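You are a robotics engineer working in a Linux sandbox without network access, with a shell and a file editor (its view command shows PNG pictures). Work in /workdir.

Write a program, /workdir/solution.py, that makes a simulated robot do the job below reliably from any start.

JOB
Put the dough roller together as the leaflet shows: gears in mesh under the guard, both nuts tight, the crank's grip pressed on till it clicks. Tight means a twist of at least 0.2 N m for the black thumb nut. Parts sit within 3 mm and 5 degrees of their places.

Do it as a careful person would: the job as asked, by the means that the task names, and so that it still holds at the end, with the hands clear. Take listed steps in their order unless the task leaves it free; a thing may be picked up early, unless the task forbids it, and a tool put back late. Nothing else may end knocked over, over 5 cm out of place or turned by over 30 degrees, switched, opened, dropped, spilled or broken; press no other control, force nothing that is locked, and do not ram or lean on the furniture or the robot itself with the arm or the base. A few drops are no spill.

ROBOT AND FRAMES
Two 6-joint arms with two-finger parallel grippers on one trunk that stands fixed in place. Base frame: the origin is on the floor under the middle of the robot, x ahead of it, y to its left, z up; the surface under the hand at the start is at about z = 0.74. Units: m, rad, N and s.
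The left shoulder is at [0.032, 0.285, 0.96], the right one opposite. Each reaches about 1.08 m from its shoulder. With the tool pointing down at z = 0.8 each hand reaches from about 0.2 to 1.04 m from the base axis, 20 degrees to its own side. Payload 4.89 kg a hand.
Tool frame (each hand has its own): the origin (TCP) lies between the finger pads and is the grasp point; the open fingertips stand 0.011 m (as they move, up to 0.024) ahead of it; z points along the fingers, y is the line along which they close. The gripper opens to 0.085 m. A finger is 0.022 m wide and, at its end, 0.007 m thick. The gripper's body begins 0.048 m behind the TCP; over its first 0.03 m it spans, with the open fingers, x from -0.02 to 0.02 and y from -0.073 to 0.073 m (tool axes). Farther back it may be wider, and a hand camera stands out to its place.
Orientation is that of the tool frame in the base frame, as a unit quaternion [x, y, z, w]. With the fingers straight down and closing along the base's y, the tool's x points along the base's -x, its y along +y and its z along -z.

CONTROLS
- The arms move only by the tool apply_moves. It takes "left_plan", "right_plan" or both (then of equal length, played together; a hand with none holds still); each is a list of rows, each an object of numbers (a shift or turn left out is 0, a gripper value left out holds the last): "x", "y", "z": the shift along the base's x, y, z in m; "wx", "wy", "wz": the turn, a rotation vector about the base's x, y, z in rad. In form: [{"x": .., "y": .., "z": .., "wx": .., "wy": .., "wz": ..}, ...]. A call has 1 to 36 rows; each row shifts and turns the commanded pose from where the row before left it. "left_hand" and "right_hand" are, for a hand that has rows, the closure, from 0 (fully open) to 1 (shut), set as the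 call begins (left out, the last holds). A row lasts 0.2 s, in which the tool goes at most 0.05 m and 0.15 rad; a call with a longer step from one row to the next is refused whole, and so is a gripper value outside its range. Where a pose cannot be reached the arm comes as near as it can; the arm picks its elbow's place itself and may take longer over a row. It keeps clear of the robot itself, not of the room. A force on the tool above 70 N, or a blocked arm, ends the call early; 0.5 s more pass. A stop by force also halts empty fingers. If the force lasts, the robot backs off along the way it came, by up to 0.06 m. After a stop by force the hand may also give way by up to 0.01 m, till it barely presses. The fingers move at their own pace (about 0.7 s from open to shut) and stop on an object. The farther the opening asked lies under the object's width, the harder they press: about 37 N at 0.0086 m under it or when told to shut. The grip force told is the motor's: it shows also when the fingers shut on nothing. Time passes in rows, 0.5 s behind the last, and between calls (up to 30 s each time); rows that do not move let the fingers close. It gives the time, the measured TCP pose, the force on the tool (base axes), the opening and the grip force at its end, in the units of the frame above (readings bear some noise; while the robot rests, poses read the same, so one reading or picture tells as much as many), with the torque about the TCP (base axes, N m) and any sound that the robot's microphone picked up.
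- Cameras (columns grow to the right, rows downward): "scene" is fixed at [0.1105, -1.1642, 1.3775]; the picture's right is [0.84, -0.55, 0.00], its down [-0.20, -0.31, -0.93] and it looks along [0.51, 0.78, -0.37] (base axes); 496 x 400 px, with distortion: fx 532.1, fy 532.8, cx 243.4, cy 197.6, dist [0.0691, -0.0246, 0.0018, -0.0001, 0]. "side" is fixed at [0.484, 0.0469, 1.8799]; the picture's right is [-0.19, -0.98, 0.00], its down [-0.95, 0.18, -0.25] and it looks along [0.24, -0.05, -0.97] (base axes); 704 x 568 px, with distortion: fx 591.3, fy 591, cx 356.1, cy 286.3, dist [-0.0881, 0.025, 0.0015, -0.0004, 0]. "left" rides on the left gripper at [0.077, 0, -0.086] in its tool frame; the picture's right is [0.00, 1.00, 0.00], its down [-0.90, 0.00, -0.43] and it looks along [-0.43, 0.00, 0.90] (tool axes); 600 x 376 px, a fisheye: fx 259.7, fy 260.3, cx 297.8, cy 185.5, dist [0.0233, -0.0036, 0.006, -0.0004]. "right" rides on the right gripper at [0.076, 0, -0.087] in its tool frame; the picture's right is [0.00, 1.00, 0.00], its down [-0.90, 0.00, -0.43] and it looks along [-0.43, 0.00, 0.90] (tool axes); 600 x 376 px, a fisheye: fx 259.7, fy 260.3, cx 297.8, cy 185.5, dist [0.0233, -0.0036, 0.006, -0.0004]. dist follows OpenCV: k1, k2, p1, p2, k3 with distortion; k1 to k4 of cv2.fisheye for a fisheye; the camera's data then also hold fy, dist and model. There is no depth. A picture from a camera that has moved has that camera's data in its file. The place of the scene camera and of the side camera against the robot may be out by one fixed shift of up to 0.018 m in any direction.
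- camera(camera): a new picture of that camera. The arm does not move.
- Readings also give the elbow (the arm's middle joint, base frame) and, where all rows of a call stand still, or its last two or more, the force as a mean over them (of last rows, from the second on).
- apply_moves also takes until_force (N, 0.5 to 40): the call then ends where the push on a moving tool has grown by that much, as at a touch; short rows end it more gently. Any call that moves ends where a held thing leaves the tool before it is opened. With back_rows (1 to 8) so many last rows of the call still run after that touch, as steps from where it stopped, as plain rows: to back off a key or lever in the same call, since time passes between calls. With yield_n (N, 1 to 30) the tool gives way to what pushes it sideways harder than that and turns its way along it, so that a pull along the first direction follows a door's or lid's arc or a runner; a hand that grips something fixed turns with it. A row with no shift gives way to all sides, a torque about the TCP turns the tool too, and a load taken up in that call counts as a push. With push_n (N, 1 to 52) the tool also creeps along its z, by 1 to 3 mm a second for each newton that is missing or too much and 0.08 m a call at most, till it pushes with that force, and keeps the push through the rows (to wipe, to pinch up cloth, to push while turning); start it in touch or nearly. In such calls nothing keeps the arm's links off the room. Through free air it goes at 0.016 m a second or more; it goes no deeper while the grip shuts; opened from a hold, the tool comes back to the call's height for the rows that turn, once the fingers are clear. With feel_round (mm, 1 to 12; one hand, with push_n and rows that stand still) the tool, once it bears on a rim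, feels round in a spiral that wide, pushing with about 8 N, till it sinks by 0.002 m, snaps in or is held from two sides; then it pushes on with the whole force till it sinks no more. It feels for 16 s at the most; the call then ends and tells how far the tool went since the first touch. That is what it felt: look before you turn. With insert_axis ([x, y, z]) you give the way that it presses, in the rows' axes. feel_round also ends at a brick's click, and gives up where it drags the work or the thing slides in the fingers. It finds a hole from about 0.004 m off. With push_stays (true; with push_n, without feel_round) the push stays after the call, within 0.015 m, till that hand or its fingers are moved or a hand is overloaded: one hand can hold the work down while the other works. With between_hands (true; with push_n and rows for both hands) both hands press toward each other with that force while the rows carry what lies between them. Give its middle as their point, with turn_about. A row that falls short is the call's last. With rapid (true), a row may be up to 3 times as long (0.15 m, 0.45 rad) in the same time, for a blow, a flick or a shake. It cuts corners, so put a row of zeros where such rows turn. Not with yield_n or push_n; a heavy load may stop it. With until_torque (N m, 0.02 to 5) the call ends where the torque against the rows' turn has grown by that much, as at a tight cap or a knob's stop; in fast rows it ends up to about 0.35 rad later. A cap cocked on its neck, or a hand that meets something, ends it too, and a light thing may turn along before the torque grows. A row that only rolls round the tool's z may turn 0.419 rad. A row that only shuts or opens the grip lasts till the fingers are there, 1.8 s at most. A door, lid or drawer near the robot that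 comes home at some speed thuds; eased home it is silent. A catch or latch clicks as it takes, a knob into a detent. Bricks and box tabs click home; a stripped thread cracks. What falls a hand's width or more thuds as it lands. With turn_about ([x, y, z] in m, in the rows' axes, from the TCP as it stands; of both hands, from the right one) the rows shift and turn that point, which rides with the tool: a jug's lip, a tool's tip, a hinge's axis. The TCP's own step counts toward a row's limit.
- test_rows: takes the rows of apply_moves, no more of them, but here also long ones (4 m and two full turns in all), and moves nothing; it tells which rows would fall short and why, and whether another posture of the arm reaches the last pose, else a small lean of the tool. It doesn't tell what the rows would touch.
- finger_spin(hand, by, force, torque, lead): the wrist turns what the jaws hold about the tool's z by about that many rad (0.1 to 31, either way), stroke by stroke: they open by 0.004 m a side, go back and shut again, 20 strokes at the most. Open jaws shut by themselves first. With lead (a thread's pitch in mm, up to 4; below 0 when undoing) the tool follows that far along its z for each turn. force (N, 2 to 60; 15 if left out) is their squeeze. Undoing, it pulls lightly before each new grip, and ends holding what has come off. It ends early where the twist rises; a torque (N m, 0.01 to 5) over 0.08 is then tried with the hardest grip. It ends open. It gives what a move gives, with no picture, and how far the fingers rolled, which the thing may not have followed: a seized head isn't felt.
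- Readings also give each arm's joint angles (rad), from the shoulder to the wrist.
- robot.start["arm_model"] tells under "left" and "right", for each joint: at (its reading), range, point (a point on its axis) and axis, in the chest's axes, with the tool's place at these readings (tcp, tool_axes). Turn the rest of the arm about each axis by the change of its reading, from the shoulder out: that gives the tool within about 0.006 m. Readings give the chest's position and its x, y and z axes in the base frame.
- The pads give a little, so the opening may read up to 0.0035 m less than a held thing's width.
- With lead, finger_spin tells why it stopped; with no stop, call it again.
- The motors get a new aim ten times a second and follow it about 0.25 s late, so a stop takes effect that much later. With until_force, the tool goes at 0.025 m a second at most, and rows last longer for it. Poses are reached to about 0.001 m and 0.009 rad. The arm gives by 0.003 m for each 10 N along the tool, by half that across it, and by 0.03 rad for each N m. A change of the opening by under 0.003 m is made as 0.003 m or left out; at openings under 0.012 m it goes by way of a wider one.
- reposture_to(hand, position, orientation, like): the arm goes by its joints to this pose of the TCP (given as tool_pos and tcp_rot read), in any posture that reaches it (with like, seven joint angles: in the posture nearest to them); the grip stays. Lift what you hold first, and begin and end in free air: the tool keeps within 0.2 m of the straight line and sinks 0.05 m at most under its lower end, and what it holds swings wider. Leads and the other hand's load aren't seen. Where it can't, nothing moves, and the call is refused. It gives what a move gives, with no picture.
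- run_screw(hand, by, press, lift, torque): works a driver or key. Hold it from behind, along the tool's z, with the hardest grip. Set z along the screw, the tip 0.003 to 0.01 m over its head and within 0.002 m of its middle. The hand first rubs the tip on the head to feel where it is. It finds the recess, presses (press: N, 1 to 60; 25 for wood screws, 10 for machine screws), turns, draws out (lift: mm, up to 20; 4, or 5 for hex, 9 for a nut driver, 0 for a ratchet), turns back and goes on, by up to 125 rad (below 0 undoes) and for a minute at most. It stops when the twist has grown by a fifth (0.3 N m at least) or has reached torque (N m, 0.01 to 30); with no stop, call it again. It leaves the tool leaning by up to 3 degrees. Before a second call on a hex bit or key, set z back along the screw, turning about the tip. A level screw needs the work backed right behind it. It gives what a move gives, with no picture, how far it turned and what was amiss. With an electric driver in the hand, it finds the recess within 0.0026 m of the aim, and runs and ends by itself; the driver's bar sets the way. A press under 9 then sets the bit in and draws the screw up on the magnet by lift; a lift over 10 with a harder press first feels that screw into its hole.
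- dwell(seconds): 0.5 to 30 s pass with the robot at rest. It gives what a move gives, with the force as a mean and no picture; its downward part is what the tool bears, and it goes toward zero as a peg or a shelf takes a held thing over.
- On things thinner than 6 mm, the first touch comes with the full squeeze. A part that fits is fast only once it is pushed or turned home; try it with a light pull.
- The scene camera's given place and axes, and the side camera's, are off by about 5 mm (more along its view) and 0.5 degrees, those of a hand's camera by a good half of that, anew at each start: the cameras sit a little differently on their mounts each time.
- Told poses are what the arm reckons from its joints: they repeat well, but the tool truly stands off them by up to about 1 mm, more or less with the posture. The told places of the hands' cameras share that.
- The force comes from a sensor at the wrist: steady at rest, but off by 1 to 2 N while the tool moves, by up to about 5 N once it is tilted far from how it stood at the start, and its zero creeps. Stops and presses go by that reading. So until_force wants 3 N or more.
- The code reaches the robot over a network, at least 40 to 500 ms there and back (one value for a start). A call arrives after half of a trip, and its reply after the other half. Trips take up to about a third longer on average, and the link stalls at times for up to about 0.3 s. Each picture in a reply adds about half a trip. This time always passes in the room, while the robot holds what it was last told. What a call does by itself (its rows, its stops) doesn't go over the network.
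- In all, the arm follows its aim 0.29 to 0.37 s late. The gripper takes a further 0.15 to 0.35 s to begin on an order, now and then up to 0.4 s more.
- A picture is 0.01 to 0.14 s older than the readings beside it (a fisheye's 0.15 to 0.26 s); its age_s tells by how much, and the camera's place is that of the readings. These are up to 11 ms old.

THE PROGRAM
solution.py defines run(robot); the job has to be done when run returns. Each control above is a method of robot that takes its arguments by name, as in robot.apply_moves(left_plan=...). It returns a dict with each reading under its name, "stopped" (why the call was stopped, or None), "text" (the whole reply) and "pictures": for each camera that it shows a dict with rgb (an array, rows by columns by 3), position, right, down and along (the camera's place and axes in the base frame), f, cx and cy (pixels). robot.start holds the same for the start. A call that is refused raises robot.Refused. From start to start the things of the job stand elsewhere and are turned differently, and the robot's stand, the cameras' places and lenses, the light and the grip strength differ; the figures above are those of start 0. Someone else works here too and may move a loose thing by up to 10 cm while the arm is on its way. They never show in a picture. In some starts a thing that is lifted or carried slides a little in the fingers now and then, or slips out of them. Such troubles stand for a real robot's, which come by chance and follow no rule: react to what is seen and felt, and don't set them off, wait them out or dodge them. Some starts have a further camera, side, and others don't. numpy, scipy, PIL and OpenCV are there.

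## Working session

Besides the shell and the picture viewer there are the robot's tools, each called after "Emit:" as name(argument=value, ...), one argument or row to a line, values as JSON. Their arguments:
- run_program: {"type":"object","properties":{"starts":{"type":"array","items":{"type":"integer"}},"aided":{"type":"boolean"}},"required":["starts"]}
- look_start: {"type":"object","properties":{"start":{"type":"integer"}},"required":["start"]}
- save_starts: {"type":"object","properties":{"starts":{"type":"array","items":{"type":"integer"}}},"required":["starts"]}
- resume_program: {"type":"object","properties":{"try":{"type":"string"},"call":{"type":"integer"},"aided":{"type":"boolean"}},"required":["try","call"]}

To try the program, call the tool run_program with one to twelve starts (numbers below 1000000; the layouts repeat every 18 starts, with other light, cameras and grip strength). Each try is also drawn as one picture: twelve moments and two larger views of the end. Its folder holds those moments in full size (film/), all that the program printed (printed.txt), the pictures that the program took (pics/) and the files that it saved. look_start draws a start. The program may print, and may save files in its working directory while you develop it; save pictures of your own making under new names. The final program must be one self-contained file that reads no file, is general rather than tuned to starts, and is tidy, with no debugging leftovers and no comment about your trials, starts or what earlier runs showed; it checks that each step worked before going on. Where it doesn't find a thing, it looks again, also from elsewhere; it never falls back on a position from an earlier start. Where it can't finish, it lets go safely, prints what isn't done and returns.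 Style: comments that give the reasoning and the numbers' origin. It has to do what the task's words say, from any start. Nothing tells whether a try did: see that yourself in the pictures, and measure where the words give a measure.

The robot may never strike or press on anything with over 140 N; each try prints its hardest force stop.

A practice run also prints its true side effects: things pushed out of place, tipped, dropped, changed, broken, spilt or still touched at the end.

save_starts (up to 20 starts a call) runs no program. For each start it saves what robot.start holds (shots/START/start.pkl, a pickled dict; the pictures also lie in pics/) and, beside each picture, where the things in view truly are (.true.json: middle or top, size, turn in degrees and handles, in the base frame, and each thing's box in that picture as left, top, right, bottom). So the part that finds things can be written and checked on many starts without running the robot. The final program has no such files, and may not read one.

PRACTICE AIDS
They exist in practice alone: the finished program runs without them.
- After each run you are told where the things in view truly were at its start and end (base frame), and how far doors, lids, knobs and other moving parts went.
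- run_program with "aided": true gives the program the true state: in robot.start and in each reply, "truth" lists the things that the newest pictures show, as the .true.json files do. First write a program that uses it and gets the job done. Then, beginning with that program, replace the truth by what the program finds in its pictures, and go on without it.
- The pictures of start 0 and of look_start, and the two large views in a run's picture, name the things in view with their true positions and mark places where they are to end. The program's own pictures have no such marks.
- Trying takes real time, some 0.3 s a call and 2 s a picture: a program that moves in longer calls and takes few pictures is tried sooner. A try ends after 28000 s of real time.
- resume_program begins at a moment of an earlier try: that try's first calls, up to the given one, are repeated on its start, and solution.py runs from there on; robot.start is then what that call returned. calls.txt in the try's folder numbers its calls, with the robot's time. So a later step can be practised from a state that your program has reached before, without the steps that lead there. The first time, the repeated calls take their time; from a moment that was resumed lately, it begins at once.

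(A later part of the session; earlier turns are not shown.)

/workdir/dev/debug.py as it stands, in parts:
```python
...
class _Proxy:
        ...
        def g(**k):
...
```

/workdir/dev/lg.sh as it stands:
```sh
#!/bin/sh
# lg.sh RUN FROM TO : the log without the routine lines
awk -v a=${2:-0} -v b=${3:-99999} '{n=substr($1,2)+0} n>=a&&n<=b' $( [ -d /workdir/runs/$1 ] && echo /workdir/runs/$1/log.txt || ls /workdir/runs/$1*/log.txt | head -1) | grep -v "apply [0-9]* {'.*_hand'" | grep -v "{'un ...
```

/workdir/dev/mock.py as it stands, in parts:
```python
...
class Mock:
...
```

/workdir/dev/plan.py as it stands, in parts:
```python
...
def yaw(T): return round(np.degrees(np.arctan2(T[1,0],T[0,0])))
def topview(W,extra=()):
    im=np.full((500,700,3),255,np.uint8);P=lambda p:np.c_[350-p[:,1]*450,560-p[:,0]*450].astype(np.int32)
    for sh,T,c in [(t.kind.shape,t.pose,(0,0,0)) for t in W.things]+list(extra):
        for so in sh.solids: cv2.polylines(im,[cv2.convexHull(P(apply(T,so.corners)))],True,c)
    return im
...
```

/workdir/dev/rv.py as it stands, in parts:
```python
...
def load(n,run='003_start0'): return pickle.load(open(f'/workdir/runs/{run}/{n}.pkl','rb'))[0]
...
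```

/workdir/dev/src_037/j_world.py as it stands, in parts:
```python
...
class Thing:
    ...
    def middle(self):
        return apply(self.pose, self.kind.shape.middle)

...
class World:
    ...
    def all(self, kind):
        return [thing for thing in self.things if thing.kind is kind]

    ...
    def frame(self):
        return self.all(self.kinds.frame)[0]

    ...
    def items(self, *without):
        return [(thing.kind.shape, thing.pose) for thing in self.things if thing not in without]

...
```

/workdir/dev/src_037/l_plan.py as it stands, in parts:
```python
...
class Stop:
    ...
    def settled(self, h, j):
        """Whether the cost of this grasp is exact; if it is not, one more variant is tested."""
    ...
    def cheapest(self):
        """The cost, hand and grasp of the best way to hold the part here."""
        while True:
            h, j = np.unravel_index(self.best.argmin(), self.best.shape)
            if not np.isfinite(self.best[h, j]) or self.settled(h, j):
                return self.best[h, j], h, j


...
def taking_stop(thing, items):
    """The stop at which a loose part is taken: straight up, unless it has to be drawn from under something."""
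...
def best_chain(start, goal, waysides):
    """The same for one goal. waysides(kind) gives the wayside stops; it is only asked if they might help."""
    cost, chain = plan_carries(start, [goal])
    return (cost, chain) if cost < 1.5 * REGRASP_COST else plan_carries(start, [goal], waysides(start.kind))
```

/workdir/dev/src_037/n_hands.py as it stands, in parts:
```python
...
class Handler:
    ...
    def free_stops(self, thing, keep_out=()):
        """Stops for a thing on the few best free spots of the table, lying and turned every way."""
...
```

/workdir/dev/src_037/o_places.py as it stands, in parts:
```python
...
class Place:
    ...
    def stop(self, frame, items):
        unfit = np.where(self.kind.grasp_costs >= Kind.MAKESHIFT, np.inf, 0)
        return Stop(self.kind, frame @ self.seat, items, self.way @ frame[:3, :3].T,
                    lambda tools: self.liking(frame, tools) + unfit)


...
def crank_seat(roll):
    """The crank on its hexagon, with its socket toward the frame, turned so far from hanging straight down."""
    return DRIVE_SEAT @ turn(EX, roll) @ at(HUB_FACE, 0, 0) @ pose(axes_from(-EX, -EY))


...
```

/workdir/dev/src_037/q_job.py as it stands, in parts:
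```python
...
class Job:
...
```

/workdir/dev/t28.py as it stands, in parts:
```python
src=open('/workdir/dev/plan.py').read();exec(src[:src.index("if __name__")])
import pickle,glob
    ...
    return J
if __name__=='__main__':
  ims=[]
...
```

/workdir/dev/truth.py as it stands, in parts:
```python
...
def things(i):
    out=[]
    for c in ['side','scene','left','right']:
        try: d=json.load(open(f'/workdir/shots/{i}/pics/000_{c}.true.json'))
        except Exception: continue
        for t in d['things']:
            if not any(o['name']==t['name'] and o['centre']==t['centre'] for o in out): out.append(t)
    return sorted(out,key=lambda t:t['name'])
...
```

Emit:
run_program(
  starts=[113,114,115,116,117,118,119,120,121,125,126,129],
)

```text
start 113: the program ran to its end; ended at 2040 s after 638 calls; force stops 0; side effects: none; picture: runs/037_start113/film.png
truly, at the start (base frame, m): blue roller frame middle [0.549, 0.045, 0.833], turned -1.0 degrees; long drive roller middle [0.536, 0.402, 0.769], turned 72.0 degrees; short top roller middle [0.609, 0.399, 0.769], turned 75.0 degrees; top plate middle [0.46, -0.185, 0.76], turned -86.0 degrees; red gear guard middle [0.332, -0.357, 0.751], turned 177.0 degrees; bronze bearing block middle [0.336, -0.218, 0.758], turned -167.0 degrees; black keeper block middle [0.368, -0.271, 0.753], turned 178.0 degrees; white dough table middle [0.73, -0.286, 0.798], turned 169.0 degrees; bronze bearing block middle [0.643, -0.127, 0.758], turned -8.0 degrees; black keeper block middle [0.325, -0.139, 0.753], turned 19.0 degrees; white dough table middle [0.665, -0.443, 0.798], turned -40.0 degrees; roller crank middle [0.446, 0.489, 0.76], turned -76.0 degrees; black thumb nut middle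 [0.647, 0.183, 0.747], turned 95.0 degrees; black thumb nut middle [0.613, 0.259, 0.747], turned 163.0 degrees; walnut crank grip middle [0.691, 0.317, 0.751], turned -139.0 degrees; leaflet middle [0.836, 0.337, 0.873], turned -90.0 degrees
truly, at the end (base frame, m): blue roller frame middle [0.548, 0.041, 0.833], turned -21.0 degrees; long drive roller middle [0.531, 0.047, 0.838], turned -111.0 degrees; short top roller middle [0.54, 0.044, 0.874], turned -111.0 degrees; top plate middle [0.533, 0.047, 0.911], turned 159.0 degrees; red gear guard middle [0.634, 0.009, 0.828], turned -20.0 degrees; bronze bearing block middle [0.456, 0.076, 0.863], turned -21.0 degrees; black keeper block middle [0.456, 0.076, 0.894], turned -20.0 degrees; white dough table middle [0.512, -0.01, 0.813], turned -20.0 degrees; bronze bearing block middle [0.61, 0.018, 0.863], turned 160.0 degrees; black keeper block middle [0.61, 0.018, 0.894], turned 160.0 degrees; white dough table middle [0.554, 0.103, 0.813], turned 159.0 degrees; roller crank middle [0.426, 0.087, 0.805], turned 73.0 degrees; black thumb nut middle [0.603, -0.001, 0.922], turned 146.0 degrees; black thumb nut middle [0.463, 0.094, 0.922], turned -85.0 degrees; walnut crank grip middle [0.41, 0.093, 0.77], turned -112.0 degrees
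The dough roller is put together.
calls 638 setbacks []

start 114: the program ran to its end; ended at 2062 s after 611 calls; force stops 0; side effects: none; picture: runs/037_start114/film.png
truly, at the start (base frame, m): blue roller frame middle [0.726, 0.107, 0.833], turned -177.0 degrees; long drive roller middle [0.742, 0.372, 0.769], turned 53.0 degrees; short top roller middle [0.809, 0.345, 0.769], turned 56.0 degrees; top plate middle [0.673, -0.213, 0.76], turned -100.0 degrees; red gear guard middle [0.931, -0.07, 0.813], turned -151.0 degrees; bronze bearing block middle [0.754, -0.37, 0.758], turned 5.0 degrees; black keeper block middle [0.57, -0.29, 0.753], turned 161.0 degrees; white dough table middle [0.785, -0.222, 0.798], turned 98.0 degrees; bronze bearing block middle [0.859, -0.047, 0.758], turned -96.0 degrees; black keeper block middle [0.53, -0.207, 0.753], turned -36.0 degrees; white dough table middle [0.999, -0.228, 0.798], turned -85.0 degrees; roller crank middle [0.553, -0.057, 0.76], turned -28.0 degrees; black thumb nut middle [0.543, 0.217, 0.747], turned -62.0 degrees; black thumb nut middle [0.566, 0.387, 0.747], turned -80.0 degrees; walnut crank grip middle [0.513, 0.071, 0.751], turned 50.0 degrees; beech parts board middle [0.665, -0.257, 0.754], turned -100.0 degrees
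truly, at the end (base frame, m): blue roller frame middle [0.699, 0.051, 0.833], turned -107.0 degrees; long drive roller middle [0.705, 0.069, 0.838], turned 163.0 degrees; short top roller middle [0.702, 0.059, 0.874], turned 162.0 degrees; top plate middle [0.704, 0.066, 0.911], turned 73.0 degrees; red gear guard middle [0.672, -0.036, 0.828], turned -107.0 degrees; bronze bearing block middle [0.679, -0.012, 0.863], turned -107.0 degrees; black keeper block middle [0.728, 0.145, 0.894], turned -107.0 degrees; white dough table middle [0.761, 0.049, 0.813], turned -108.0 degrees; bronze bearing block middle [0.729, 0.145, 0.863], turned -107.0 degrees; black keeper block middle [0.679, -0.012, 0.894], turned 72.0 degrees; white dough table middle [0.647, 0.085, 0.813], turned -107.0 degrees; roller crank middle [0.738, 0.176, 0.805], turned -16.0 degrees; black thumb nut middle [0.747, 0.139, 0.922], turned 39.0 degrees; black thumb nut middle [0.661, -0.006, 0.922], turned -57.0 degrees; walnut crank grip middle [0.742, 0.193, 0.77], turned -17.0 degrees
The dough roller is put together.
calls 611 setbacks []

start 115: the program ran to its end; ended at 2086 s after 574 calls; force stops 0; side effects: none; picture: runs/037_start115/film.png
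truly, at the start (base frame, m): blue roller frame middle [0.613, 0.129, 0.833], turned 26.0 degrees; long drive roller middle [0.614, 0.44, 0.769], turned 63.0 degrees; short top roller middle [0.685, 0.424, 0.769], turned 65.0 degrees; top plate middle [0.527, -0.185, 0.76], turned -94.0 degrees; red gear guard middle [0.384, -0.102, 0.813], turned 165.0 degrees; bronze bearing block middle [0.39, -0.212, 0.758], turned -89.0 degrees; black keeper block middle [0.643, -0.147, 0.753], turned 171.0 degrees; white dough table middle [0.815, -0.18, 0.798], turned -82.0 degrees; bronze bearing block middle [0.385, 0.117, 0.758], turned -12.0 degrees; black keeper block middle [0.411, 0.055, 0.753], turned -132.0 degrees; white dough table middle [0.701, -0.366, 0.798], turned 24.0 degrees; roller crank middle [0.515, 0.345, 0.76], turned -170.0 degrees; black thumb nut middle [0.369, 0.219, 0.747], turned 170.0 degrees; black thumb nut middle [0.423, 0.266, 0.747], turned 66.0 degrees; walnut crank grip middle [0.393, 0.36, 0.751], turned -50.0 degrees; beech parts board middle [0.524, -0.23, 0.754], turned -94.0 degrees
truly, at the end (base frame, m): blue roller frame middle [0.613, 0.129, 0.833], turned 26.0 degrees; long drive roller middle [0.596, 0.121, 0.838], turned 116.0 degrees; short top roller middle [0.605, 0.127, 0.874], turned -64.0 degrees; top plate middle [0.599, 0.122, 0.911], turned 26.0 degrees; red gear guard middle [0.694, 0.17, 0.828], turned 27.0 degrees; bronze bearing block middle [0.525, 0.087, 0.863], turned -154.0 degrees; black keeper block middle [0.672, 0.158, 0.894], turned 26.0 degrees; white dough table middle [0.572, 0.177, 0.813], turned -154.0 degrees; bronze bearing block middle [0.672, 0.159, 0.863], turned 26.0 degrees; black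 keeper block middle [0.525, 0.087, 0.894], turned 26.0 degrees; white dough table middle [0.625, 0.069, 0.813], turned 26.0 degrees; roller crank middle [0.495, 0.072, 0.805], turned -66.0 degrees; black thumb nut middle [0.516, 0.105, 0.922], turned -153.0 degrees; black thumb nut middle [0.681, 0.14, 0.922], turned -127.0 degrees; walnut crank grip middle [0.479, 0.065, 0.77], turned 116.0 degrees
The dough roller is put together.
calls 574 setbacks []

start 116: the program ran to its end; ended at 2644 s after 774 calls; force stops 0; side effects: none; picture: runs/037_start116/film.png
truly, at the start (base frame, m): blue roller frame middle [0.422, 0.084, 0.833], turned 180.0 degrees; long drive roller middle [0.522, 0.389, 0.769], turned 45.0 degrees; short top roller middle [0.585, 0.353, 0.769], turned 48.0 degrees; top plate middle [0.418, -0.136, 0.76], turned -90.0 degrees; red gear guard middle [0.71, -0.102, 0.813], turned 124.0 degrees; bronze bearing block middle [0.285, -0.104, 0.758], turned 97.0 degrees; black keeper block middle [0.753, -0.171, 0.753], turned -98.0 degrees; white dough table middle [0.685, 0.085, 0.798], turned -117.0 degrees; bronze bearing block middle [0.657, -0.36, 0.758], turned 78.0 degrees; black keeper block middle [0.465, -0.413, 0.753], turned 74.0 degrees; white dough table middle [0.547, -0.215, 0.798], turned -102.0 degrees; roller crank middle [0.396, 0.268, 0.76], turned 95.0 degrees; black thumb nut middle [0.334, 0.519, 0.747], turned 64.0 degrees; black thumb nut middle [0.274, 0.354, 0.747], turned 152.0 degrees; walnut crank grip middle [0.427, 0.399, 0.751], turned 77.0 degrees; leaflet middle [0.792, 0.446, 0.873], turned -93.0 degrees
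truly, at the end (base frame, m): blue roller frame middle [0.422, 0.084, 0.833], turned 180.0 degrees; long drive roller middle [0.44, 0.083, 0.838], turned 90.0 degrees; short top roller middle [0.429, 0.083, 0.874], turned 90.0 degrees; top plate middle [0.439, 0.083, 0.911], turned 0.0 degrees; red gear guard middle [0.331, 0.085, 0.828], turned 179.0 degrees; bronze bearing block middle [0.355, 0.084, 0.863], turned 180.0 degrees; black keeper block middle [0.356, 0.084, 0.894], turned -1.0 degrees; white dough table middle [0.437, 0.023, 0.813], turned -1.0 degrees; bronze bearing block middle [0.52, 0.083, 0.863], turned 0.0 degrees; black keeper block middle [0.52, 0.083, 0.894], turned 0.0 degrees; white dough table middle [0.439, 0.143, 0.813], turned 180.0 degrees; roller crank middle [0.552, 0.083, 0.805], turned -89.0 degrees; black thumb nut middle [0.356, 0.104, 0.922], turned 136.0 degrees; black thumb nut middle [0.52, 0.063, 0.922], turned 118.0 degrees; walnut crank grip middle [0.57, 0.084, 0.77], turned -90.0 degrees
The dough roller is put together.
calls 774 setbacks ['stopped in row 10 (right hand): the held thing lef', 'stopped in row 18 (left hand): the held thing left', 'stopped in row 9 (left hand): the held thing left ', 'stopped in row 10 (right hand): the held thing lef']

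start 117: the program ran to its end; ended at 1869 s after 581 calls; force stops 0; side effects: none; picture: runs/037_start117/film.png
truly, at the start (base frame, m): blue roller frame middle [0.768, 0.033, 0.833], turned 83.0 degrees; long drive roller middle [0.789, 0.363, 0.769], turned 52.0 degrees; short top roller middle [0.856, 0.334, 0.769], turned 54.0 degrees; top plate middle [0.694, -0.23, 0.76], turned -94.0 degrees; red gear guard middle [0.568, -0.144, 0.813], turned -65.0 degrees; bronze bearing block middle [0.594, -0.005, 0.758], turned 109.0 degrees; black keeper block middle [0.913, -0.442, 0.753], turned -59.0 degrees; white dough table middle [0.794, -0.201, 0.798], turned -90.0 degrees; bronze bearing block middle [0.948, -0.152, 0.758], turned 89.0 degrees; black keeper block middle [0.708, -0.494, 0.753], turned -144.0 degrees; white dough table middle [0.846, -0.356, 0.798], turned 3.0 degrees; roller crank middle [0.611, 0.243, 0.76], turned -91.0 degrees; black thumb nut middle [0.538, 0.214, 0.747], turned -163.0 degrees; black thumb nut middle [0.613, 0.051, 0.747], turned -166.0 degrees; walnut crank grip middle [0.555, 0.421, 0.751], turned -93.0 degrees; beech parts board middle [0.691, -0.275, 0.754], turned -94.0 degrees
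truly, at the end (base frame, m): blue roller frame middle [0.767, 0.033, 0.833], turned 83.0 degrees; long drive roller middle [0.765, 0.015, 0.838], turned -7.0 degrees; short top roller middle [0.767, 0.026, 0.874], turned 173.0 degrees; top plate middle [0.765, 0.018, 0.911], turned 83.0 degrees; red gear guard middle [0.778, 0.124, 0.828], turned 83.0 degrees; bronze bearing block middle [0.775, 0.099, 0.863], turned -97.0 degrees; black keeper block middle [0.755, -0.063, 0.894], turned 83.0 degrees; white dough table middle [0.825, 0.011, 0.813], turned 83.0 degrees; bronze bearing block middle [0.756, -0.064, 0.863], turned -97.0 degrees; black keeper block middle [0.775, 0.099, 0.894], turned 83.0 degrees; white dough table middle [0.706, 0.025, 0.813], turned -97.0 degrees; roller crank middle [0.752, -0.096, 0.805], turned 176.0 degrees; black thumb nut middle [0.736, -0.062, 0.922], turned 81.0 degrees; black thumb nut middle [0.795, 0.097, 0.922], turned 134.0 degrees; walnut crank grip middle [0.75, -0.113, 0.77], turned -7.0 degrees
The dough roller is put together.
calls 581 setbacks []

start 118: the program ran to its end; ended at 2218 s after 622 calls; force stops 0; side effects: none; picture: runs/037_start118/film.png
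truly, at the start (base frame, m): blue roller frame middle [0.716, 0.097, 0.833], turned -163.0 degrees; long drive roller middle [0.752, 0.421, 0.769], turned 62.0 degrees; short top roller middle [0.823, 0.405, 0.769], turned 65.0 degrees; top plate middle [0.672, -0.167, 0.76], turned -99.0 degrees; red gear guard middle [0.761, -0.14, 0.813], turned 179.0 degrees; bronze bearing block middle [0.566, -0.187, 0.758], turned 19.0 degrees; black keeper block middle [0.562, -0.119, 0.753], turned -35.0 degrees; white dough table middle [0.874, -0.094, 0.798], turned 8.0 degrees; bronze bearing block middle [0.522, 0.014, 0.758], turned 159.0 degrees; black keeper block middle [0.489, -0.28, 0.753], turned -106.0 degrees; white dough table middle [0.801, -0.332, 0.798], turned -83.0 degrees; roller crank middle [0.528, 0.442, 0.76], turned 153.0 degrees; black thumb nut middle [0.643, 0.278, 0.747], turned 130.0 degrees; black thumb nut middle [0.623, 0.353, 0.747], turned -126.0 degrees; walnut crank grip middle [0.522, 0.235, 0.751], turned -108.0 degrees; beech parts board middle [0.665, -0.212, 0.754], turned -99.0 degrees
truly, at the end (base frame, m): blue roller frame middle [0.684, 0.119, 0.833], turned 108.0 degrees; long drive roller middle [0.69, 0.101, 0.838], turned -162.0 degrees; short top roller middle [0.686, 0.111, 0.874], turned 17.0 degrees; top plate middle [0.69, 0.103, 0.911], turned -73.0 degrees; red gear guard middle [0.657, 0.205, 0.828], turned 107.0 degrees; bronze bearing block middle [0.713, 0.026, 0.863], turned 107.0 degrees; black keeper block middle [0.714, 0.026, 0.894], turned -72.0 degrees; white dough table middle [0.747, 0.121, 0.813], turned 108.0 degrees; bronze bearing block middle [0.664, 0.182, 0.863], turned -73.0 degrees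; black keeper block middle [0.664, 0.182, 0.894], turned -73.0 degrees; white dough table middle [0.632, 0.086, 0.813], turned -72.0 degrees; roller crank middle [0.723, -0.006, 0.805], turned 16.0 degrees; black thumb nut middle [0.683, 0.188, 0.922], turned 50.0 degrees; black thumb nut middle [0.695, 0.019, 0.922], turned 141.0 degrees; walnut crank grip middle [0.728, -0.023, 0.77], turned 17.0 degrees
The dough roller is put together.
calls 622 setbacks []

start 119: the program ran to its end; ended at 2460 s after 690 calls; force stops 0; side effects: none; picture: runs/037_start119/film.png
truly, at the start (base frame, m): blue roller frame middle [0.792, -0.007, 0.833], turned -94.0 degrees; long drive roller middle [0.843, 0.329, 0.769], turned 51.0 degrees; short top roller middle [0.91, 0.299, 0.769], turned 53.0 degrees; top plate middle [0.755, -0.265, 0.76], turned -90.0 degrees; red gear guard middle [0.734, -0.541, 0.813], turned 91.0 degrees; bronze bearing block middle [0.605, -0.035, 0.758], turned 7.0 degrees; black keeper block middle [0.645, -0.191, 0.753], turned 178.0 degrees; white dough table middle [0.998, -0.205, 0.798], turned 166.0 degrees; bronze bearing block middle [0.591, -0.355, 0.758], turned -121.0 degrees; black keeper block middle [0.692, -0.484, 0.753], turned 169.0 degrees; white dough table middle [0.944, -0.365, 0.798], turned -24.0 degrees; roller crank middle [0.731, 0.2, 0.76], turned -113.0 degrees; black thumb nut middle [0.82, 0.169, 0.747], turned 22.0 degrees; black thumb nut middle [0.574, 0.045, 0.747], turned 171.0 degrees; walnut crank grip middle [0.656, 0.17, 0.751], turned -82.0 degrees; beech parts board middle [0.755, -0.31, 0.754], turned -90.0 degrees
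truly, at the end (base frame, m): blue roller frame middle [0.791, -0.007, 0.833], turned -94.0 degrees; long drive roller middle [0.793, 0.011, 0.838], turned -4.0 degrees; short top roller middle [0.792, 0.001, 0.874], turned 176.0 degrees; top plate middle [0.793, 0.009, 0.911], turned -94.0 degrees; red gear guard middle [0.786, -0.098, 0.828], turned -93.0 degrees; bronze bearing block middle [0.798, 0.091, 0.863], turned 86.0 degrees; black keeper block middle [0.787, -0.073, 0.894], turned 86.0 degrees; white dough table middle [0.732, 0.014, 0.813], turned 86.0 degrees; bronze bearing block middle [0.787, -0.073, 0.863], turned -94.0 degrees; black keeper block middle [0.798, 0.091, 0.894], turned -94.0 degrees; white dough table middle [0.853, 0.005, 0.813], turned 86.0 degrees; roller crank middle [0.801, 0.123, 0.805], turned 175.0 degrees; black thumb nut middle [0.818, 0.09, 0.922], turned 89.0 degrees; black thumb nut middle [0.767, -0.072, 0.922], turned -51.0 degrees; walnut crank grip middle [0.803, 0.14, 0.77], turned 175.0 degrees
The dough roller is put together.
calls 690 setbacks ['stopped in row 8 (left hand): the held thing left ', 'stopped in row 1 (right hand): the held thing left']

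start 120: the program ran to its end; ended at 2524 s after 738 calls; force stops 0; side effects: none; picture: runs/037_start120/film.png
truly, at the start (base frame, m): blue roller frame middle [0.751, 0.099, 0.833], turned 163.0 degrees; long drive roller middle [0.852, 0.413, 0.769], turned 56.0 degrees; short top roller middle [0.922, 0.39, 0.769], turned 59.0 degrees; top plate middle [0.821, -0.173, 0.76], turned -86.0 degrees; red gear guard middle [0.719, -0.335, 0.751], turned 60.0 degrees; bronze bearing block middle [0.554, 0.169, 0.758], turned 82.0 degrees; black keeper block middle [0.732, -0.156, 0.753], turned 63.0 degrees; white dough table middle [0.957, -0.039, 0.798], turned 105.0 degrees; bronze bearing block middle [0.625, -0.385, 0.758], turned 91.0 degrees; black keeper block middle [0.644, -0.264, 0.753], turned -80.0 degrees; white dough table middle [0.957, -0.26, 0.798], turned -73.0 degrees; roller crank middle [0.687, 0.41, 0.76], turned 177.0 degrees; black thumb nut middle [0.74, 0.315, 0.747], turned -110.0 degrees; black thumb nut middle [0.578, 0.439, 0.747], turned -66.0 degrees; walnut crank grip middle [0.749, 0.5, 0.751], turned -108.0 degrees; beech parts board middle [0.824, -0.218, 0.754], turned -86.0 degrees
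truly, at the end (base frame, m): blue roller frame middle [0.727, 0.109, 0.833], turned 83.0 degrees; long drive roller middle [0.724, 0.091, 0.838], turned -7.0 degrees; short top roller middle [0.726, 0.101, 0.874], turned -7.0 degrees; top plate middle [0.725, 0.093, 0.911], turned -97.0 degrees; red gear guard middle [0.737, 0.199, 0.828], turned 84.0 degrees; bronze bearing block middle [0.734, 0.174, 0.863], turned 83.0 degrees; black keeper block middle [0.734, 0.175, 0.894], turned 84.0 degrees; white dough table middle [0.785, 0.086, 0.813], turned 84.0 degrees; bronze bearing block middle [0.716, 0.011, 0.863], turned 84.0 degrees; black keeper block middle [0.716, 0.011, 0.894], turned -96.0 degrees; white dough table middle [0.666, 0.1, 0.813], turned -97.0 degrees; roller crank middle [0.712, -0.021, 0.805], turned 175.0 degrees; black thumb nut middle [0.754, 0.172, 0.922], turned 10.0 degrees; black thumb nut middle [0.695, 0.014, 0.922], turned 56.0 degrees; walnut crank grip middle [0.711, -0.038, 0.77], turned 173.0 degrees
The dough roller is put together.
calls 738 setbacks ['the crank is not where it was', 'stopped in row 14 (left hand): the held thing left']

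start 121: the program ran to its end; ended at 2182 s after 623 calls; force stops 0; side effects: none; picture: runs/037_start121/film.png
truly, at the start (base frame, m): blue roller frame middle [0.782, 0.064, 0.833], turned -178.0 degrees; long drive roller middle [0.794, 0.313, 0.769], turned 66.0 degrees; short top roller middle [0.866, 0.301, 0.769], turned 68.0 degrees; top plate middle [0.711, -0.3, 0.76], turned -79.0 degrees; red gear guard middle [0.823, -0.095, 0.813], turned -17.0 degrees; bronze bearing block middle [0.619, -0.078, 0.758], turned -38.0 degrees; black keeper block middle [1.017, -0.259, 0.753], turned -175.0 degrees; white dough table middle [0.955, -0.047, 0.798], turned 83.0 degrees; bronze bearing block middle [0.598, -0.181, 0.758], turned 65.0 degrees; black keeper block middle [0.575, -0.285, 0.753], turned -146.0 degrees; white dough table middle [0.93, -0.473, 0.798], turned 3.0 degrees; roller crank middle [0.651, 0.336, 0.76], turned -38.0 degrees; black thumb nut middle [0.595, 0.25, 0.747], turned 137.0 degrees; black thumb nut middle [0.741, -0.103, 0.747], turned 85.0 degrees; walnut crank grip middle [0.939, 0.341, 0.751], turned 3.0 degrees; beech parts board middle [0.719, -0.345, 0.754], turned -79.0 degrees
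truly, at the end (base frame, m): blue roller frame middle [0.735, 0.069, 0.833], turned -108.0 degrees; long drive roller middle [0.74, 0.086, 0.838], turned 162.0 degrees; short top roller middle [0.737, 0.076, 0.874], turned -18.0 degrees; top plate middle [0.74, 0.084, 0.911], turned -108.0 degrees; red gear guard middle [0.707, -0.018, 0.828], turned -107.0 degrees; bronze bearing block middle [0.765, 0.163, 0.863], turned -108.0 degrees; black keeper block middle [0.764, 0.162, 0.894], turned -108.0 degrees; white dough table middle [0.683, 0.102, 0.813], turned 73.0 degrees; bronze bearing block middle [0.715, 0.006, 0.863], turned -108.0 degrees; black keeper block middle [0.714, 0.006, 0.894], turned -108.0 degrees; white dough table middle [0.796, 0.066, 0.813], turned 72.0 degrees; roller crank middle [0.774, 0.193, 0.805], turned -10.0 degrees; black thumb nut middle [0.783, 0.156, 0.922], turned 162.0 degrees; black thumb nut middle [0.696, 0.012, 0.922], turned -98.0 degrees; walnut crank grip middle [0.779, 0.21, 0.77], turned 162.0 degrees
The dough roller is put together.
calls 623 setbacks ['the thumb nut is not where it was', 'stopped in row 9 (right hand): the held thing left']

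start 125: the program ran to its end; ended at 2198 s after 648 calls; force stops 0; side effects: none; picture: runs/037_start125/film.png
truly, at the start (base frame, m): blue roller frame middle [0.521, 0.075, 0.833], turned -173.0 degrees; long drive roller middle [0.5, 0.347, 0.769], turned 82.0 degrees; short top roller middle [0.573, 0.356, 0.769], turned 84.0 degrees; top plate middle [0.455, -0.265, 0.76], turned -90.0 degrees; red gear guard middle [0.332, -0.392, 0.813], turned 106.0 degrees; bronze bearing block middle [0.361, -0.044, 0.758], turned 161.0 degrees; black keeper block middle [0.26, -0.212, 0.753], turned -165.0 degrees; white dough table middle [0.638, -0.104, 0.798], turned 162.0 degrees; bronze bearing block middle [0.349, -0.151, 0.758], turned 96.0 degrees; black keeper block middle [0.348, -0.275, 0.753], turned 122.0 degrees; white dough table middle [0.603, -0.354, 0.798], turned -80.0 degrees; roller crank middle [0.315, 0.351, 0.76], turned -110.0 degrees; black thumb nut middle [0.327, 0.471, 0.747], turned 33.0 degrees; black thumb nut middle [0.278, 0.129, 0.747], turned 74.0 degrees; walnut crank grip middle [0.38, 0.334, 0.751], turned 75.0 degrees; leaflet middle [0.81, 0.23, 0.873], turned -92.0 degrees
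truly, at the end (base frame, m): blue roller frame middle [0.481, 0.045, 0.833], turned 147.0 degrees; long drive roller middle [0.497, 0.035, 0.838], turned -123.0 degrees; short top roller middle [0.487, 0.04, 0.874], turned 57.0 degrees; top plate middle [0.494, 0.037, 0.911], turned -33.0 degrees; red gear guard middle [0.404, 0.094, 0.828], turned 147.0 degrees; bronze bearing block middle [0.426, 0.08, 0.863], turned 147.0 degrees; black keeper block middle [0.564, -0.008, 0.894], turned 147.0 degrees; white dough table middle [0.527, 0.086, 0.813], turned 147.0 degrees; bronze bearing block middle [0.563, -0.008, 0.863], turned 147.0 degrees; black keeper block middle [0.425, 0.081, 0.894], turned 147.0 degrees; white dough table middle [0.462, -0.014, 0.813], turned -33.0 degrees; roller crank middle [0.591, -0.027, 0.805], turned 56.0 degrees; black thumb nut middle [0.553, -0.025, 0.922], turned 131.0 degrees; black thumb nut middle [0.437, 0.097, 0.922], turned -70.0 degrees; walnut crank grip middle [0.605, -0.037, 0.77], turned 57.0 degrees
The dough roller is put together.
calls 648 setbacks []

start 126: the program ran to its end; ended at 2071 s after 628 calls; force stops 0; side effects: none; picture: runs/037_start126/film.png
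truly, at the start (base frame, m): blue roller frame middle [0.799, 0.034, 0.833], turned -1.0 degrees; long drive roller middle [0.77, 0.283, 0.769], turned 64.0 degrees; short top roller middle [0.842, 0.27, 0.769], turned 67.0 degrees; top plate middle [0.711, -0.354, 0.76], turned -95.0 degrees; red gear guard middle [0.906, -0.511, 0.813], turned -80.0 degrees; bronze bearing block middle [0.593, -0.309, 0.758], turned -124.0 degrees; black keeper block middle [0.605, -0.22, 0.753], turned 166.0 degrees; white dough table middle [0.859, -0.218, 0.798], turned -93.0 degrees; bronze bearing block middle [0.683, -0.113, 0.758], turned -99.0 degrees; black keeper block middle [0.881, -0.387, 0.753], turned -50.0 degrees; white dough table middle [1.008, -0.308, 0.798], turned 37.0 degrees; roller crank middle [0.581, 0.243, 0.76], turned 114.0 degrees; black thumb nut middle [0.915, 0.297, 0.747], turned -135.0 degrees; black thumb nut middle [0.66, 0.212, 0.747], turned -103.0 degrees; walnut crank grip middle [0.619, 0.106, 0.751], turned 172.0 degrees; beech parts board middle [0.707, -0.399, 0.754], turned -95.0 degrees
truly, at the end (base frame, m): blue roller frame middle [0.781, 0.02, 0.833], turned -101.0 degrees; long drive roller middle [0.784, 0.038, 0.838], turned -11.0 degrees; short top roller middle [0.782, 0.027, 0.874], turned 169.0 degrees; top plate middle [0.784, 0.036, 0.911], turned -101.0 degrees; red gear guard middle [0.764, -0.069, 0.828], turned -101.0 degrees; bronze bearing block middle [0.768, -0.045, 0.863], turned 79.0 degrees; black keeper block middle [0.768, -0.045, 0.894], turned -101.0 degrees; white dough table middle [0.843, 0.025, 0.813], turned 79.0 degrees; bronze bearing block middle [0.799, 0.116, 0.863], turned -101.0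 degrees; black keeper block middle [0.799, 0.117, 0.894], turned -101.0 degrees; white dough table middle [0.725, 0.048, 0.813], turned 79.0 degrees; roller crank middle [0.806, 0.148, 0.805], turned 167.0 degrees; black thumb nut middle [0.748, -0.041, 0.922], turned 80.0 degrees; black thumb nut middle [0.819, 0.112, 0.922], turned 136.0 degrees; walnut crank grip middle [0.81, 0.165, 0.77], turned 169.0 degrees
The dough roller is put together.
calls 628 setbacks ['stopped in row 14 (right hand): the held thing lef', 'the bronze block is not where it was']

start 129: the program ran to its end; ended at 9507 s after 2122 calls; force stops 0; side effects: none; picture: runs/037_start129/film.png
truly, at the start (base frame, m): blue roller frame middle [0.822, 0.039, 0.833], turned 16.0 degrees; long drive roller middle [0.831, -0.222, 0.769], turned -105.0 degrees; short top roller middle [0.758, -0.223, 0.769], turned -102.0 degrees; top plate middle [0.795, 0.315, 0.76], turned 90.0 degrees; red gear guard middle [0.865, 0.269, 0.813], turned 163.0 degrees; bronze bearing block middle [0.558, 0.315, 0.758], turned 137.0 degrees; black keeper block middle [0.884, 0.564, 0.753], turned 1.0 degrees; white dough table middle [0.567, 0.093, 0.798], turned -123.0 degrees; bronze bearing block middle [0.89, 0.486, 0.758], turned -15.0 degrees; black keeper block middle [0.628, 0.302, 0.753], turned 142.0 degrees; white dough table middle [0.63, 0.496, 0.798], turned -154.0 degrees; roller crank middle [0.641, -0.09, 0.76], turned -87.0 degrees; black thumb nut middle [0.788, -0.389, 0.747], turned 79.0 degrees; black thumb nut middle [0.985, -0.125, 0.747], turned 103.0 degrees; walnut crank grip middle [0.937, -0.415, 0.751], turned 149.0 degrees; leaflet middle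 [0.465, -0.244, 0.873], turned 87.0 degrees
truly, at the end (base frame, m): blue roller frame middle [0.732, 0.07, 0.833], turned 66.0 degrees; long drive roller middle [0.724, 0.053, 0.838], turned -24.0 degrees; short top roller middle [0.729, 0.063, 0.874], turned 156.0 degrees; top plate middle [0.726, 0.055, 0.911], turned 66.0 degrees; red gear guard middle [0.769, 0.153, 0.828], turned 66.0 degrees; bronze bearing block middle [0.759, 0.13, 0.863], turned -114.0 degrees; black keeper block middle [0.759, 0.13, 0.894], turned 66.0 degrees; white dough table middle [0.78, 0.031, 0.813], turned -114.0 degrees; bronze bearing block middle [0.692, -0.02, 0.863], turned 66.0 degrees; black keeper block middle [0.691, -0.02, 0.894], turned -114.0 degrees; white dough table middle [0.671, 0.08, 0.813], turned -114.0 degrees; roller crank middle [0.645, -0.158, 0.76], turned -47.0 degrees; black thumb nut middle [0.777, 0.122, 0.922], turned 30.0 degrees; black thumb nut middle [0.673, -0.012, 0.922], turned 179.0 degrees; walnut crank grip middle [0.937, -0.415, 0.751], turned 149.0 degrees
Stopped: the crank does not come to lie as it should. Not done: crank, crank's grip.
calls 2122 setbacks ['the bronze block is not where it was', 'the crank does not come to lie as it should', 'the crank does not come to lie as it should', 'the crank does not come to lie as it should', 'the crank does not come to lie as it should', 'the crank does not come to lie as it should', 'the crank does not come to lie as it should', 'the crank does not come to lie as it should', 'the crank does not come to lie as it should', 'the crank does not come to lie as it should', 'the crank does not come to lie as it should', 'the crank does not come to lie as it should', 'the crank does not come to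 lie as it should']
```

```bash
cd /workdir; grep -nE "STEP do crank" runs/037_start129/log.txt | head -3; n=$(grep -E "STEP do crank " runs/037_start129/log.txt | head -1 | sed 's/^\[\([0-9]*\)\].*/\1/'); dev/lg.sh 037_start129 $n $((n+150)) 190 | head -120
```

```text
415:[511] STEP do crank t=1686.8 cpu114
487:[640] STEP do crank t=2299.0 cpu396
565:[771] STEP do crank t=2926.3 cpu694
[511] frame q0.99 [-0.77 -0.08 -0.02] [0.01 0.02 0.12]
[511] fitted dough table q1.01 [ 0.51 -0.69 0.1 ] [ 0.11 0.07 -0.03] seat [ 0.51 -60.69 15.1 ]
[511] STEP do crank t=1686.8 cpu114
[513] frame q1.07 [ 0.13 0.08 -0.09] [-0. -0.01 0.16]
[515] frame q1.24 [ 0.39 0.57 -0.01] [-0. -0.01 0.04]
[517] frame q0.99 [-0.08 -0.87 -0.05] [ 0. 0.01 -0.03]
[517] hexagon roll -6.0
[521] measure crank [519, 521] True q1.05 lead98 [ 0.28 0.42 -0.03] [-0. 0.01 0.1 ]
[521] NUDGE crank [-166.67 18.29 19.79]
[525] . apply 16 {'uf': 8.0} t=1731.3 F[-1.9 0.4 -0.3] M[-0.06 -0.24 -0.07] w0.0 
[527] nudged [-49.57 -22.12 0.19] [0. 0. 0.]
[527] FIND AGAIN crank
[538] flat 0.1 0.9 1.0
[538] measure crank [536, 538] True q1.08 lead70 [ 0.02 -0.01 0.06] [ 0.11 -1.01 -0.1 ]
[538] found [ 3.74 1.98 -0.19] [-0.01 -0.01 4.27]
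[538] NUDGE crank [-214.11 -4.33 19.78]
[544] . apply 16 {'uf': 8.0} t=1831.4 F[ 1. -1.5 -2. ] M[0.15 0.15 0.04] w0.0 
[546] nudged [-50.02 -22.83 -0.57] [0. 0. 0.]
[546] FIND AGAIN crank
[558] flat 0.3 0.8 0.99
[558] measure crank [556, 558] True q1.10 lead86 [-0.06 0.11 -0.03] [-0.04 0.47 0.29]
[558] found [ 7.24 13.56 0.55] [ 0. -0.02 13.52]
[558] NUDGE crank [-253.59 -22.27 19.76]
[563] . apply 10 {'uf': 8.0} t=1933.1 F[ 0.7 -0.2 -1.9] M[-0.03 0.1 0.04] w0.0 
[565] nudged [-16.54 -24.01 -0.05] [0. 0. 0.]
[565] FIND AGAIN crank
[577] flat 0.0 0.5 0.99
[577] measure crank [575, 577] True q1.11 lead81 [-0.04 0.22 -0.12] [-0.31 0.51 0.28]
[577] found [-6.59 2.39 0.07] [ 0.01 0.01 -4.65]
[577] NUDGE crank [-268.83 -41.22 19.79]
[581] . apply 10 {'uf': 8.0} t=2027.6 F[-0.9 0.1 -0.7] M[-0.05 -0.1 -0.02] w0.0 
[583] nudged [-16.85 -22.93 -0.03] [0. 0. 0.]
[583] FIND AGAIN crank
[594] flat 0.3 1.1 1.0
[594] measure crank [592, 594] True q1.14 lead79 [-0.28 -0.08 -0.39] [0.11 1.36 0.13]
[594] found [-9.14 8.02 0.06] [-0.01 -0. -8.73]
[594] NUDGE crank [-279.12 -56.52 19.81]
[598] . apply 10 {'uf': 8.0} t=2110.6 F[-0.4 0.1 -0.6] M[-0.05 -0.04 0. ] w0.0 
[600] nudged [-25.68 -11.01 -0.25] [0. 0. 0.]
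[600] FIND AGAIN crank
[611] flat 0.4 0.3 1.0
[611] measure crank [609, 611] True q1.11 lead86 [-0.27 -0.07 0.12] [0.34 0.69 0.1 ]
[611] found [3.39 5.66 0.18] [-0. 0.01 4.11]
[611] NUDGE crank [-299.56 -66.38 19.74]
[615] . apply 10 {'uf': 8.0} t=2191.1 F[-0.9 0.1 -0.7] M[-0.04 -0.09 0.01] w0.0 
[617] nudged [-25.88 -11.33 0.06] [0. 0. 0.]
[617] FIND AGAIN crank
[628] flat 0.1 0.9 0.99
[628] measure crank [626, 628] True q1.16 lead82 [-0.07 -0.04 0.06] [-0.26 0.74 0.21]
[628] found [ 4.15 10.57 -0.04] [ 0.02 -0.01 6.56]
[628] NUDGE crank [-316.48 -74.32 19.77]
[632] . apply 10 {'uf': 8.0} t=2276.0 F[-0.2 -0.1 -0.9] M[-0.02 0. 0. ] w0.0 
[632] GAP right True 3.1 0.4 [-0.2 -0.1 -0.9]
[634] nudged [-15.58 -21.95 -0.52] [0. 0. 0.]
[634] SETBACK the crank does not come to lie as it should < do fill >
[640] measure frame [638, 640] True q1.14 lead30 [-0.83 -0.22 -0.02] [-0.01 -0.02 -0.19]
[640] STEP do crank t=2299.0 cpu396
[644] frame q1.07 [ 0.47 -0.51 -0. ] [ 0.02 -0. 0.19]
[646] frame q1.21 [-0.07 0.62 0.03] [-0.01 -0. 0.02]
[648] frame q0.99 [ 0.03 -0.52 0. ] [ 0. 0.01 -0.03]
[648] hexagon roll -6.0
[648] FIND AGAIN crank
[658] flat 0.9 0.2 1.0
[658] measure crank [656, 658] True q1.09 lead69 [-0.13 0.07 -0.1 ] [0.04 0.39 0.05]
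[658] found [-6.45 2.35 0.57] [-0.02 0.02 -4.29]
[658] NUDGE crank [-330.81 -91.6 19.78]
```

```bash
cd /workdir/dev; grep -E "SITE|STOCK|ASIDE" ../runs/037_start129/log.txt | cut -c1-120; cat > t30.py <<'E'
src=open('/workdir/dev/t28.py').read();exec(src[:src.rindex("if __name__")])
def state(d,n):
    st=pickle.load(open(f'/workdir/runs/{d}/s_{n:03d}.pkl','rb'));r=Mock(int(d.split('start')[-1])%18);J=Job(r);W=J.world;W.unseen=[];W.things=[]
    KN={k.name:k for k in vars(J.kinds).values() if isinstance(k,Kind)}
    for nm,T,seat,f in st['things']:
        t=Thing(KN[nm],T);t.seat,t.fallen=seat,f;W.things.append(t)
    W.bounds=st['bounds']
    for p,(i,seat) in zip(J.places,st['places']): p.thing,p.seat=None if i is None else W.things[i],seat
    return J
def exact(stop):
    for h in (0,1):
        for j in range(stop.best.shape[1]):
            while np.isfinite(stop.best[h,j]) and not stop.settled(h,j): pass
    return stop.best
if __name__=='__main__':
    J=state('037_start129',511);W=J.world;F=W.frame.pose;c=W.all(J.kinds.crank)[0];p=J.crank_place
    print(F[:3,3],yaw(F),[(t.kind.name,t.middle.round(3)) for t in W.things if t.seat is None])
    cv2.imwrite('m.png',topview(W))
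    for roll in (0,-3,-6,3,6,54,-66):
        p.seat=crank_seat(roll);g=p.stop(F,W.items(c));pre=np.isfinite(g.best).sum(1);b=exact(g)
        print(roll,pre,np.isfinite(b).sum(1),b.min(1),[(h,int(j)) for h,j in zip(*np.nonzero(np.isfinite(b)))][:12])
        s=taking_stop(c,W.items(c));print('   ',s.cheapest(),best_chain(s,g,lambda _:J.handler.free_stops(c))[0])
E
python3 t30.py
```

```text
[73] STOCK frame [822.14  38.5  833.31] q0.81
[73] STOCK leaflet [ 465.36 -246.37  872.52] q0.76
[73] STOCK guard [865.74 269.09 813.04] q1.01
[73] STOCK top plate [795.59 314.17 759.41] q1.11
[73] STOCK drive roller [ 832.04 -223.39  768.88] q1.18
[73] STOCK top roller [ 759.26 -223.92  768.77] q1.05
[73] STOCK dough table [630.46 494.82 797.91] q1.22
[73] STOCK dough table [567.95  92.95 797.84] q1.20
[73] STOCK bronze block [890.22 484.92 757.69] q1.10
[73] STOCK bronze block [558.61 313.63 757.66] q0.93
[73] STOCK crank grip [ 938.05 -414.65  751.12] q0.98
[73] STOCK thumb nut [ 788.9  -390.01  747.24] q1.08
[73] STOCK thumb nut [ 986.16 -125.08  747.19] q1.07
[73] STOCK keeper [884.36 563.41 752.47] q1.12
[73] STOCK keeper [628.46 301.42 752.45] q1.19
[73] STOCK crank [641.46 -90.3  759.87] q1.06
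[73] STOCK rollers' rack [ 796.11 -225.18  748.5 ] q1.13
[73] STOCK plate's board [795.49 357.68 753.97] q1.26
[73] SITE [-80.  20.   0.] [-0.  0. 50.] cpu15
[0.73 0.05 0.74] 66 [('frame', array([0.73, 0.07, 0.83])), ('leaflet', array([ 0.47, -0.25,  0.87])), ('crank grip', array([ 0.94, -0.41,  0.75])), ('crank', array([ 0.64, -0.09,  0.76])), ("rollers' rack", array([ 0.8 , -0.23,  0.75])), ("plate's board", array([0.8 , 0.36, 0.75]))]
0 [24 24] [0 8] [ inf 1.15] [(np.int64(1), 0), (np.int64(1), 1), (np.int64(1), 2), (np.int64(1), 3), (np.int64(1), 4), (np.int64(1), 5), (np.int64(1), 6), (np.int64(1), 7)]
    (np.float32(0.5216063), np.int64(0), np.int64(36)) 5.606593132019043
-3 [24 24] [0 0] [inf inf] []
    (np.float32(0.5216063), np.int64(0), np.int64(36)) inf
-6 [24 24] [0 0] [inf inf] []
    (np.float32(0.5216063), np.int64(0), np.int64(36)) inf
3 [24 24] [0 8] [ inf 1.15] [(np.int64(1), 0), (np.int64(1), 1), (np.int64(1), 2), (np.int64(1), 3), (np.int64(1), 4), (np.int64(1), 5), (np.int64(1), 6), (np.int64(1), 7)]
    (np.float32(0.5216063), np.int64(0), np.int64(36)) 5.613163471221924
6 [24 24] [0 8] [ inf 1.16] [(np.int64(1), 0), (np.int64(1), 1), (np.int64(1), 2), (np.int64(1), 3), (np.int64(1), 4), (np.int64(1), 5), (np.int64(1), 6), (np.int64(1), 7)]
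    (np.float32(0.5216063), np.int64(0), np.int64(36)) 5.637604713439941
54 [28 36] [0 6] [ inf 3.17] [(np.int64(1), 0), (np.int64(1), 1), (np.int64(1), 2), (np.int64(1), 3), (np.int64(1), 4), (np.int64(1), 5)]
    (np.float32(0.5216063), np.int64(0), np.int64(36)) 6.889573097229004
-66 [ 0 28] [ 0 24] [ inf 2.76] [(np.int64(1), 80), (np.int64(1), 81), (np.int64(1), 82), (np.int64(1), 83), (np.int64(1), 84), (np.int64(1), 85), (np.int64(1), 86), (np.int64(1), 87), (np.int64(1), 88), (np.int64(1), 89), (np.int64(1), 90), (np.int64(1), 91)]
    (np.float32(0.5216063), np.int64(0), np.int64(36)) 13.485004663467407
```

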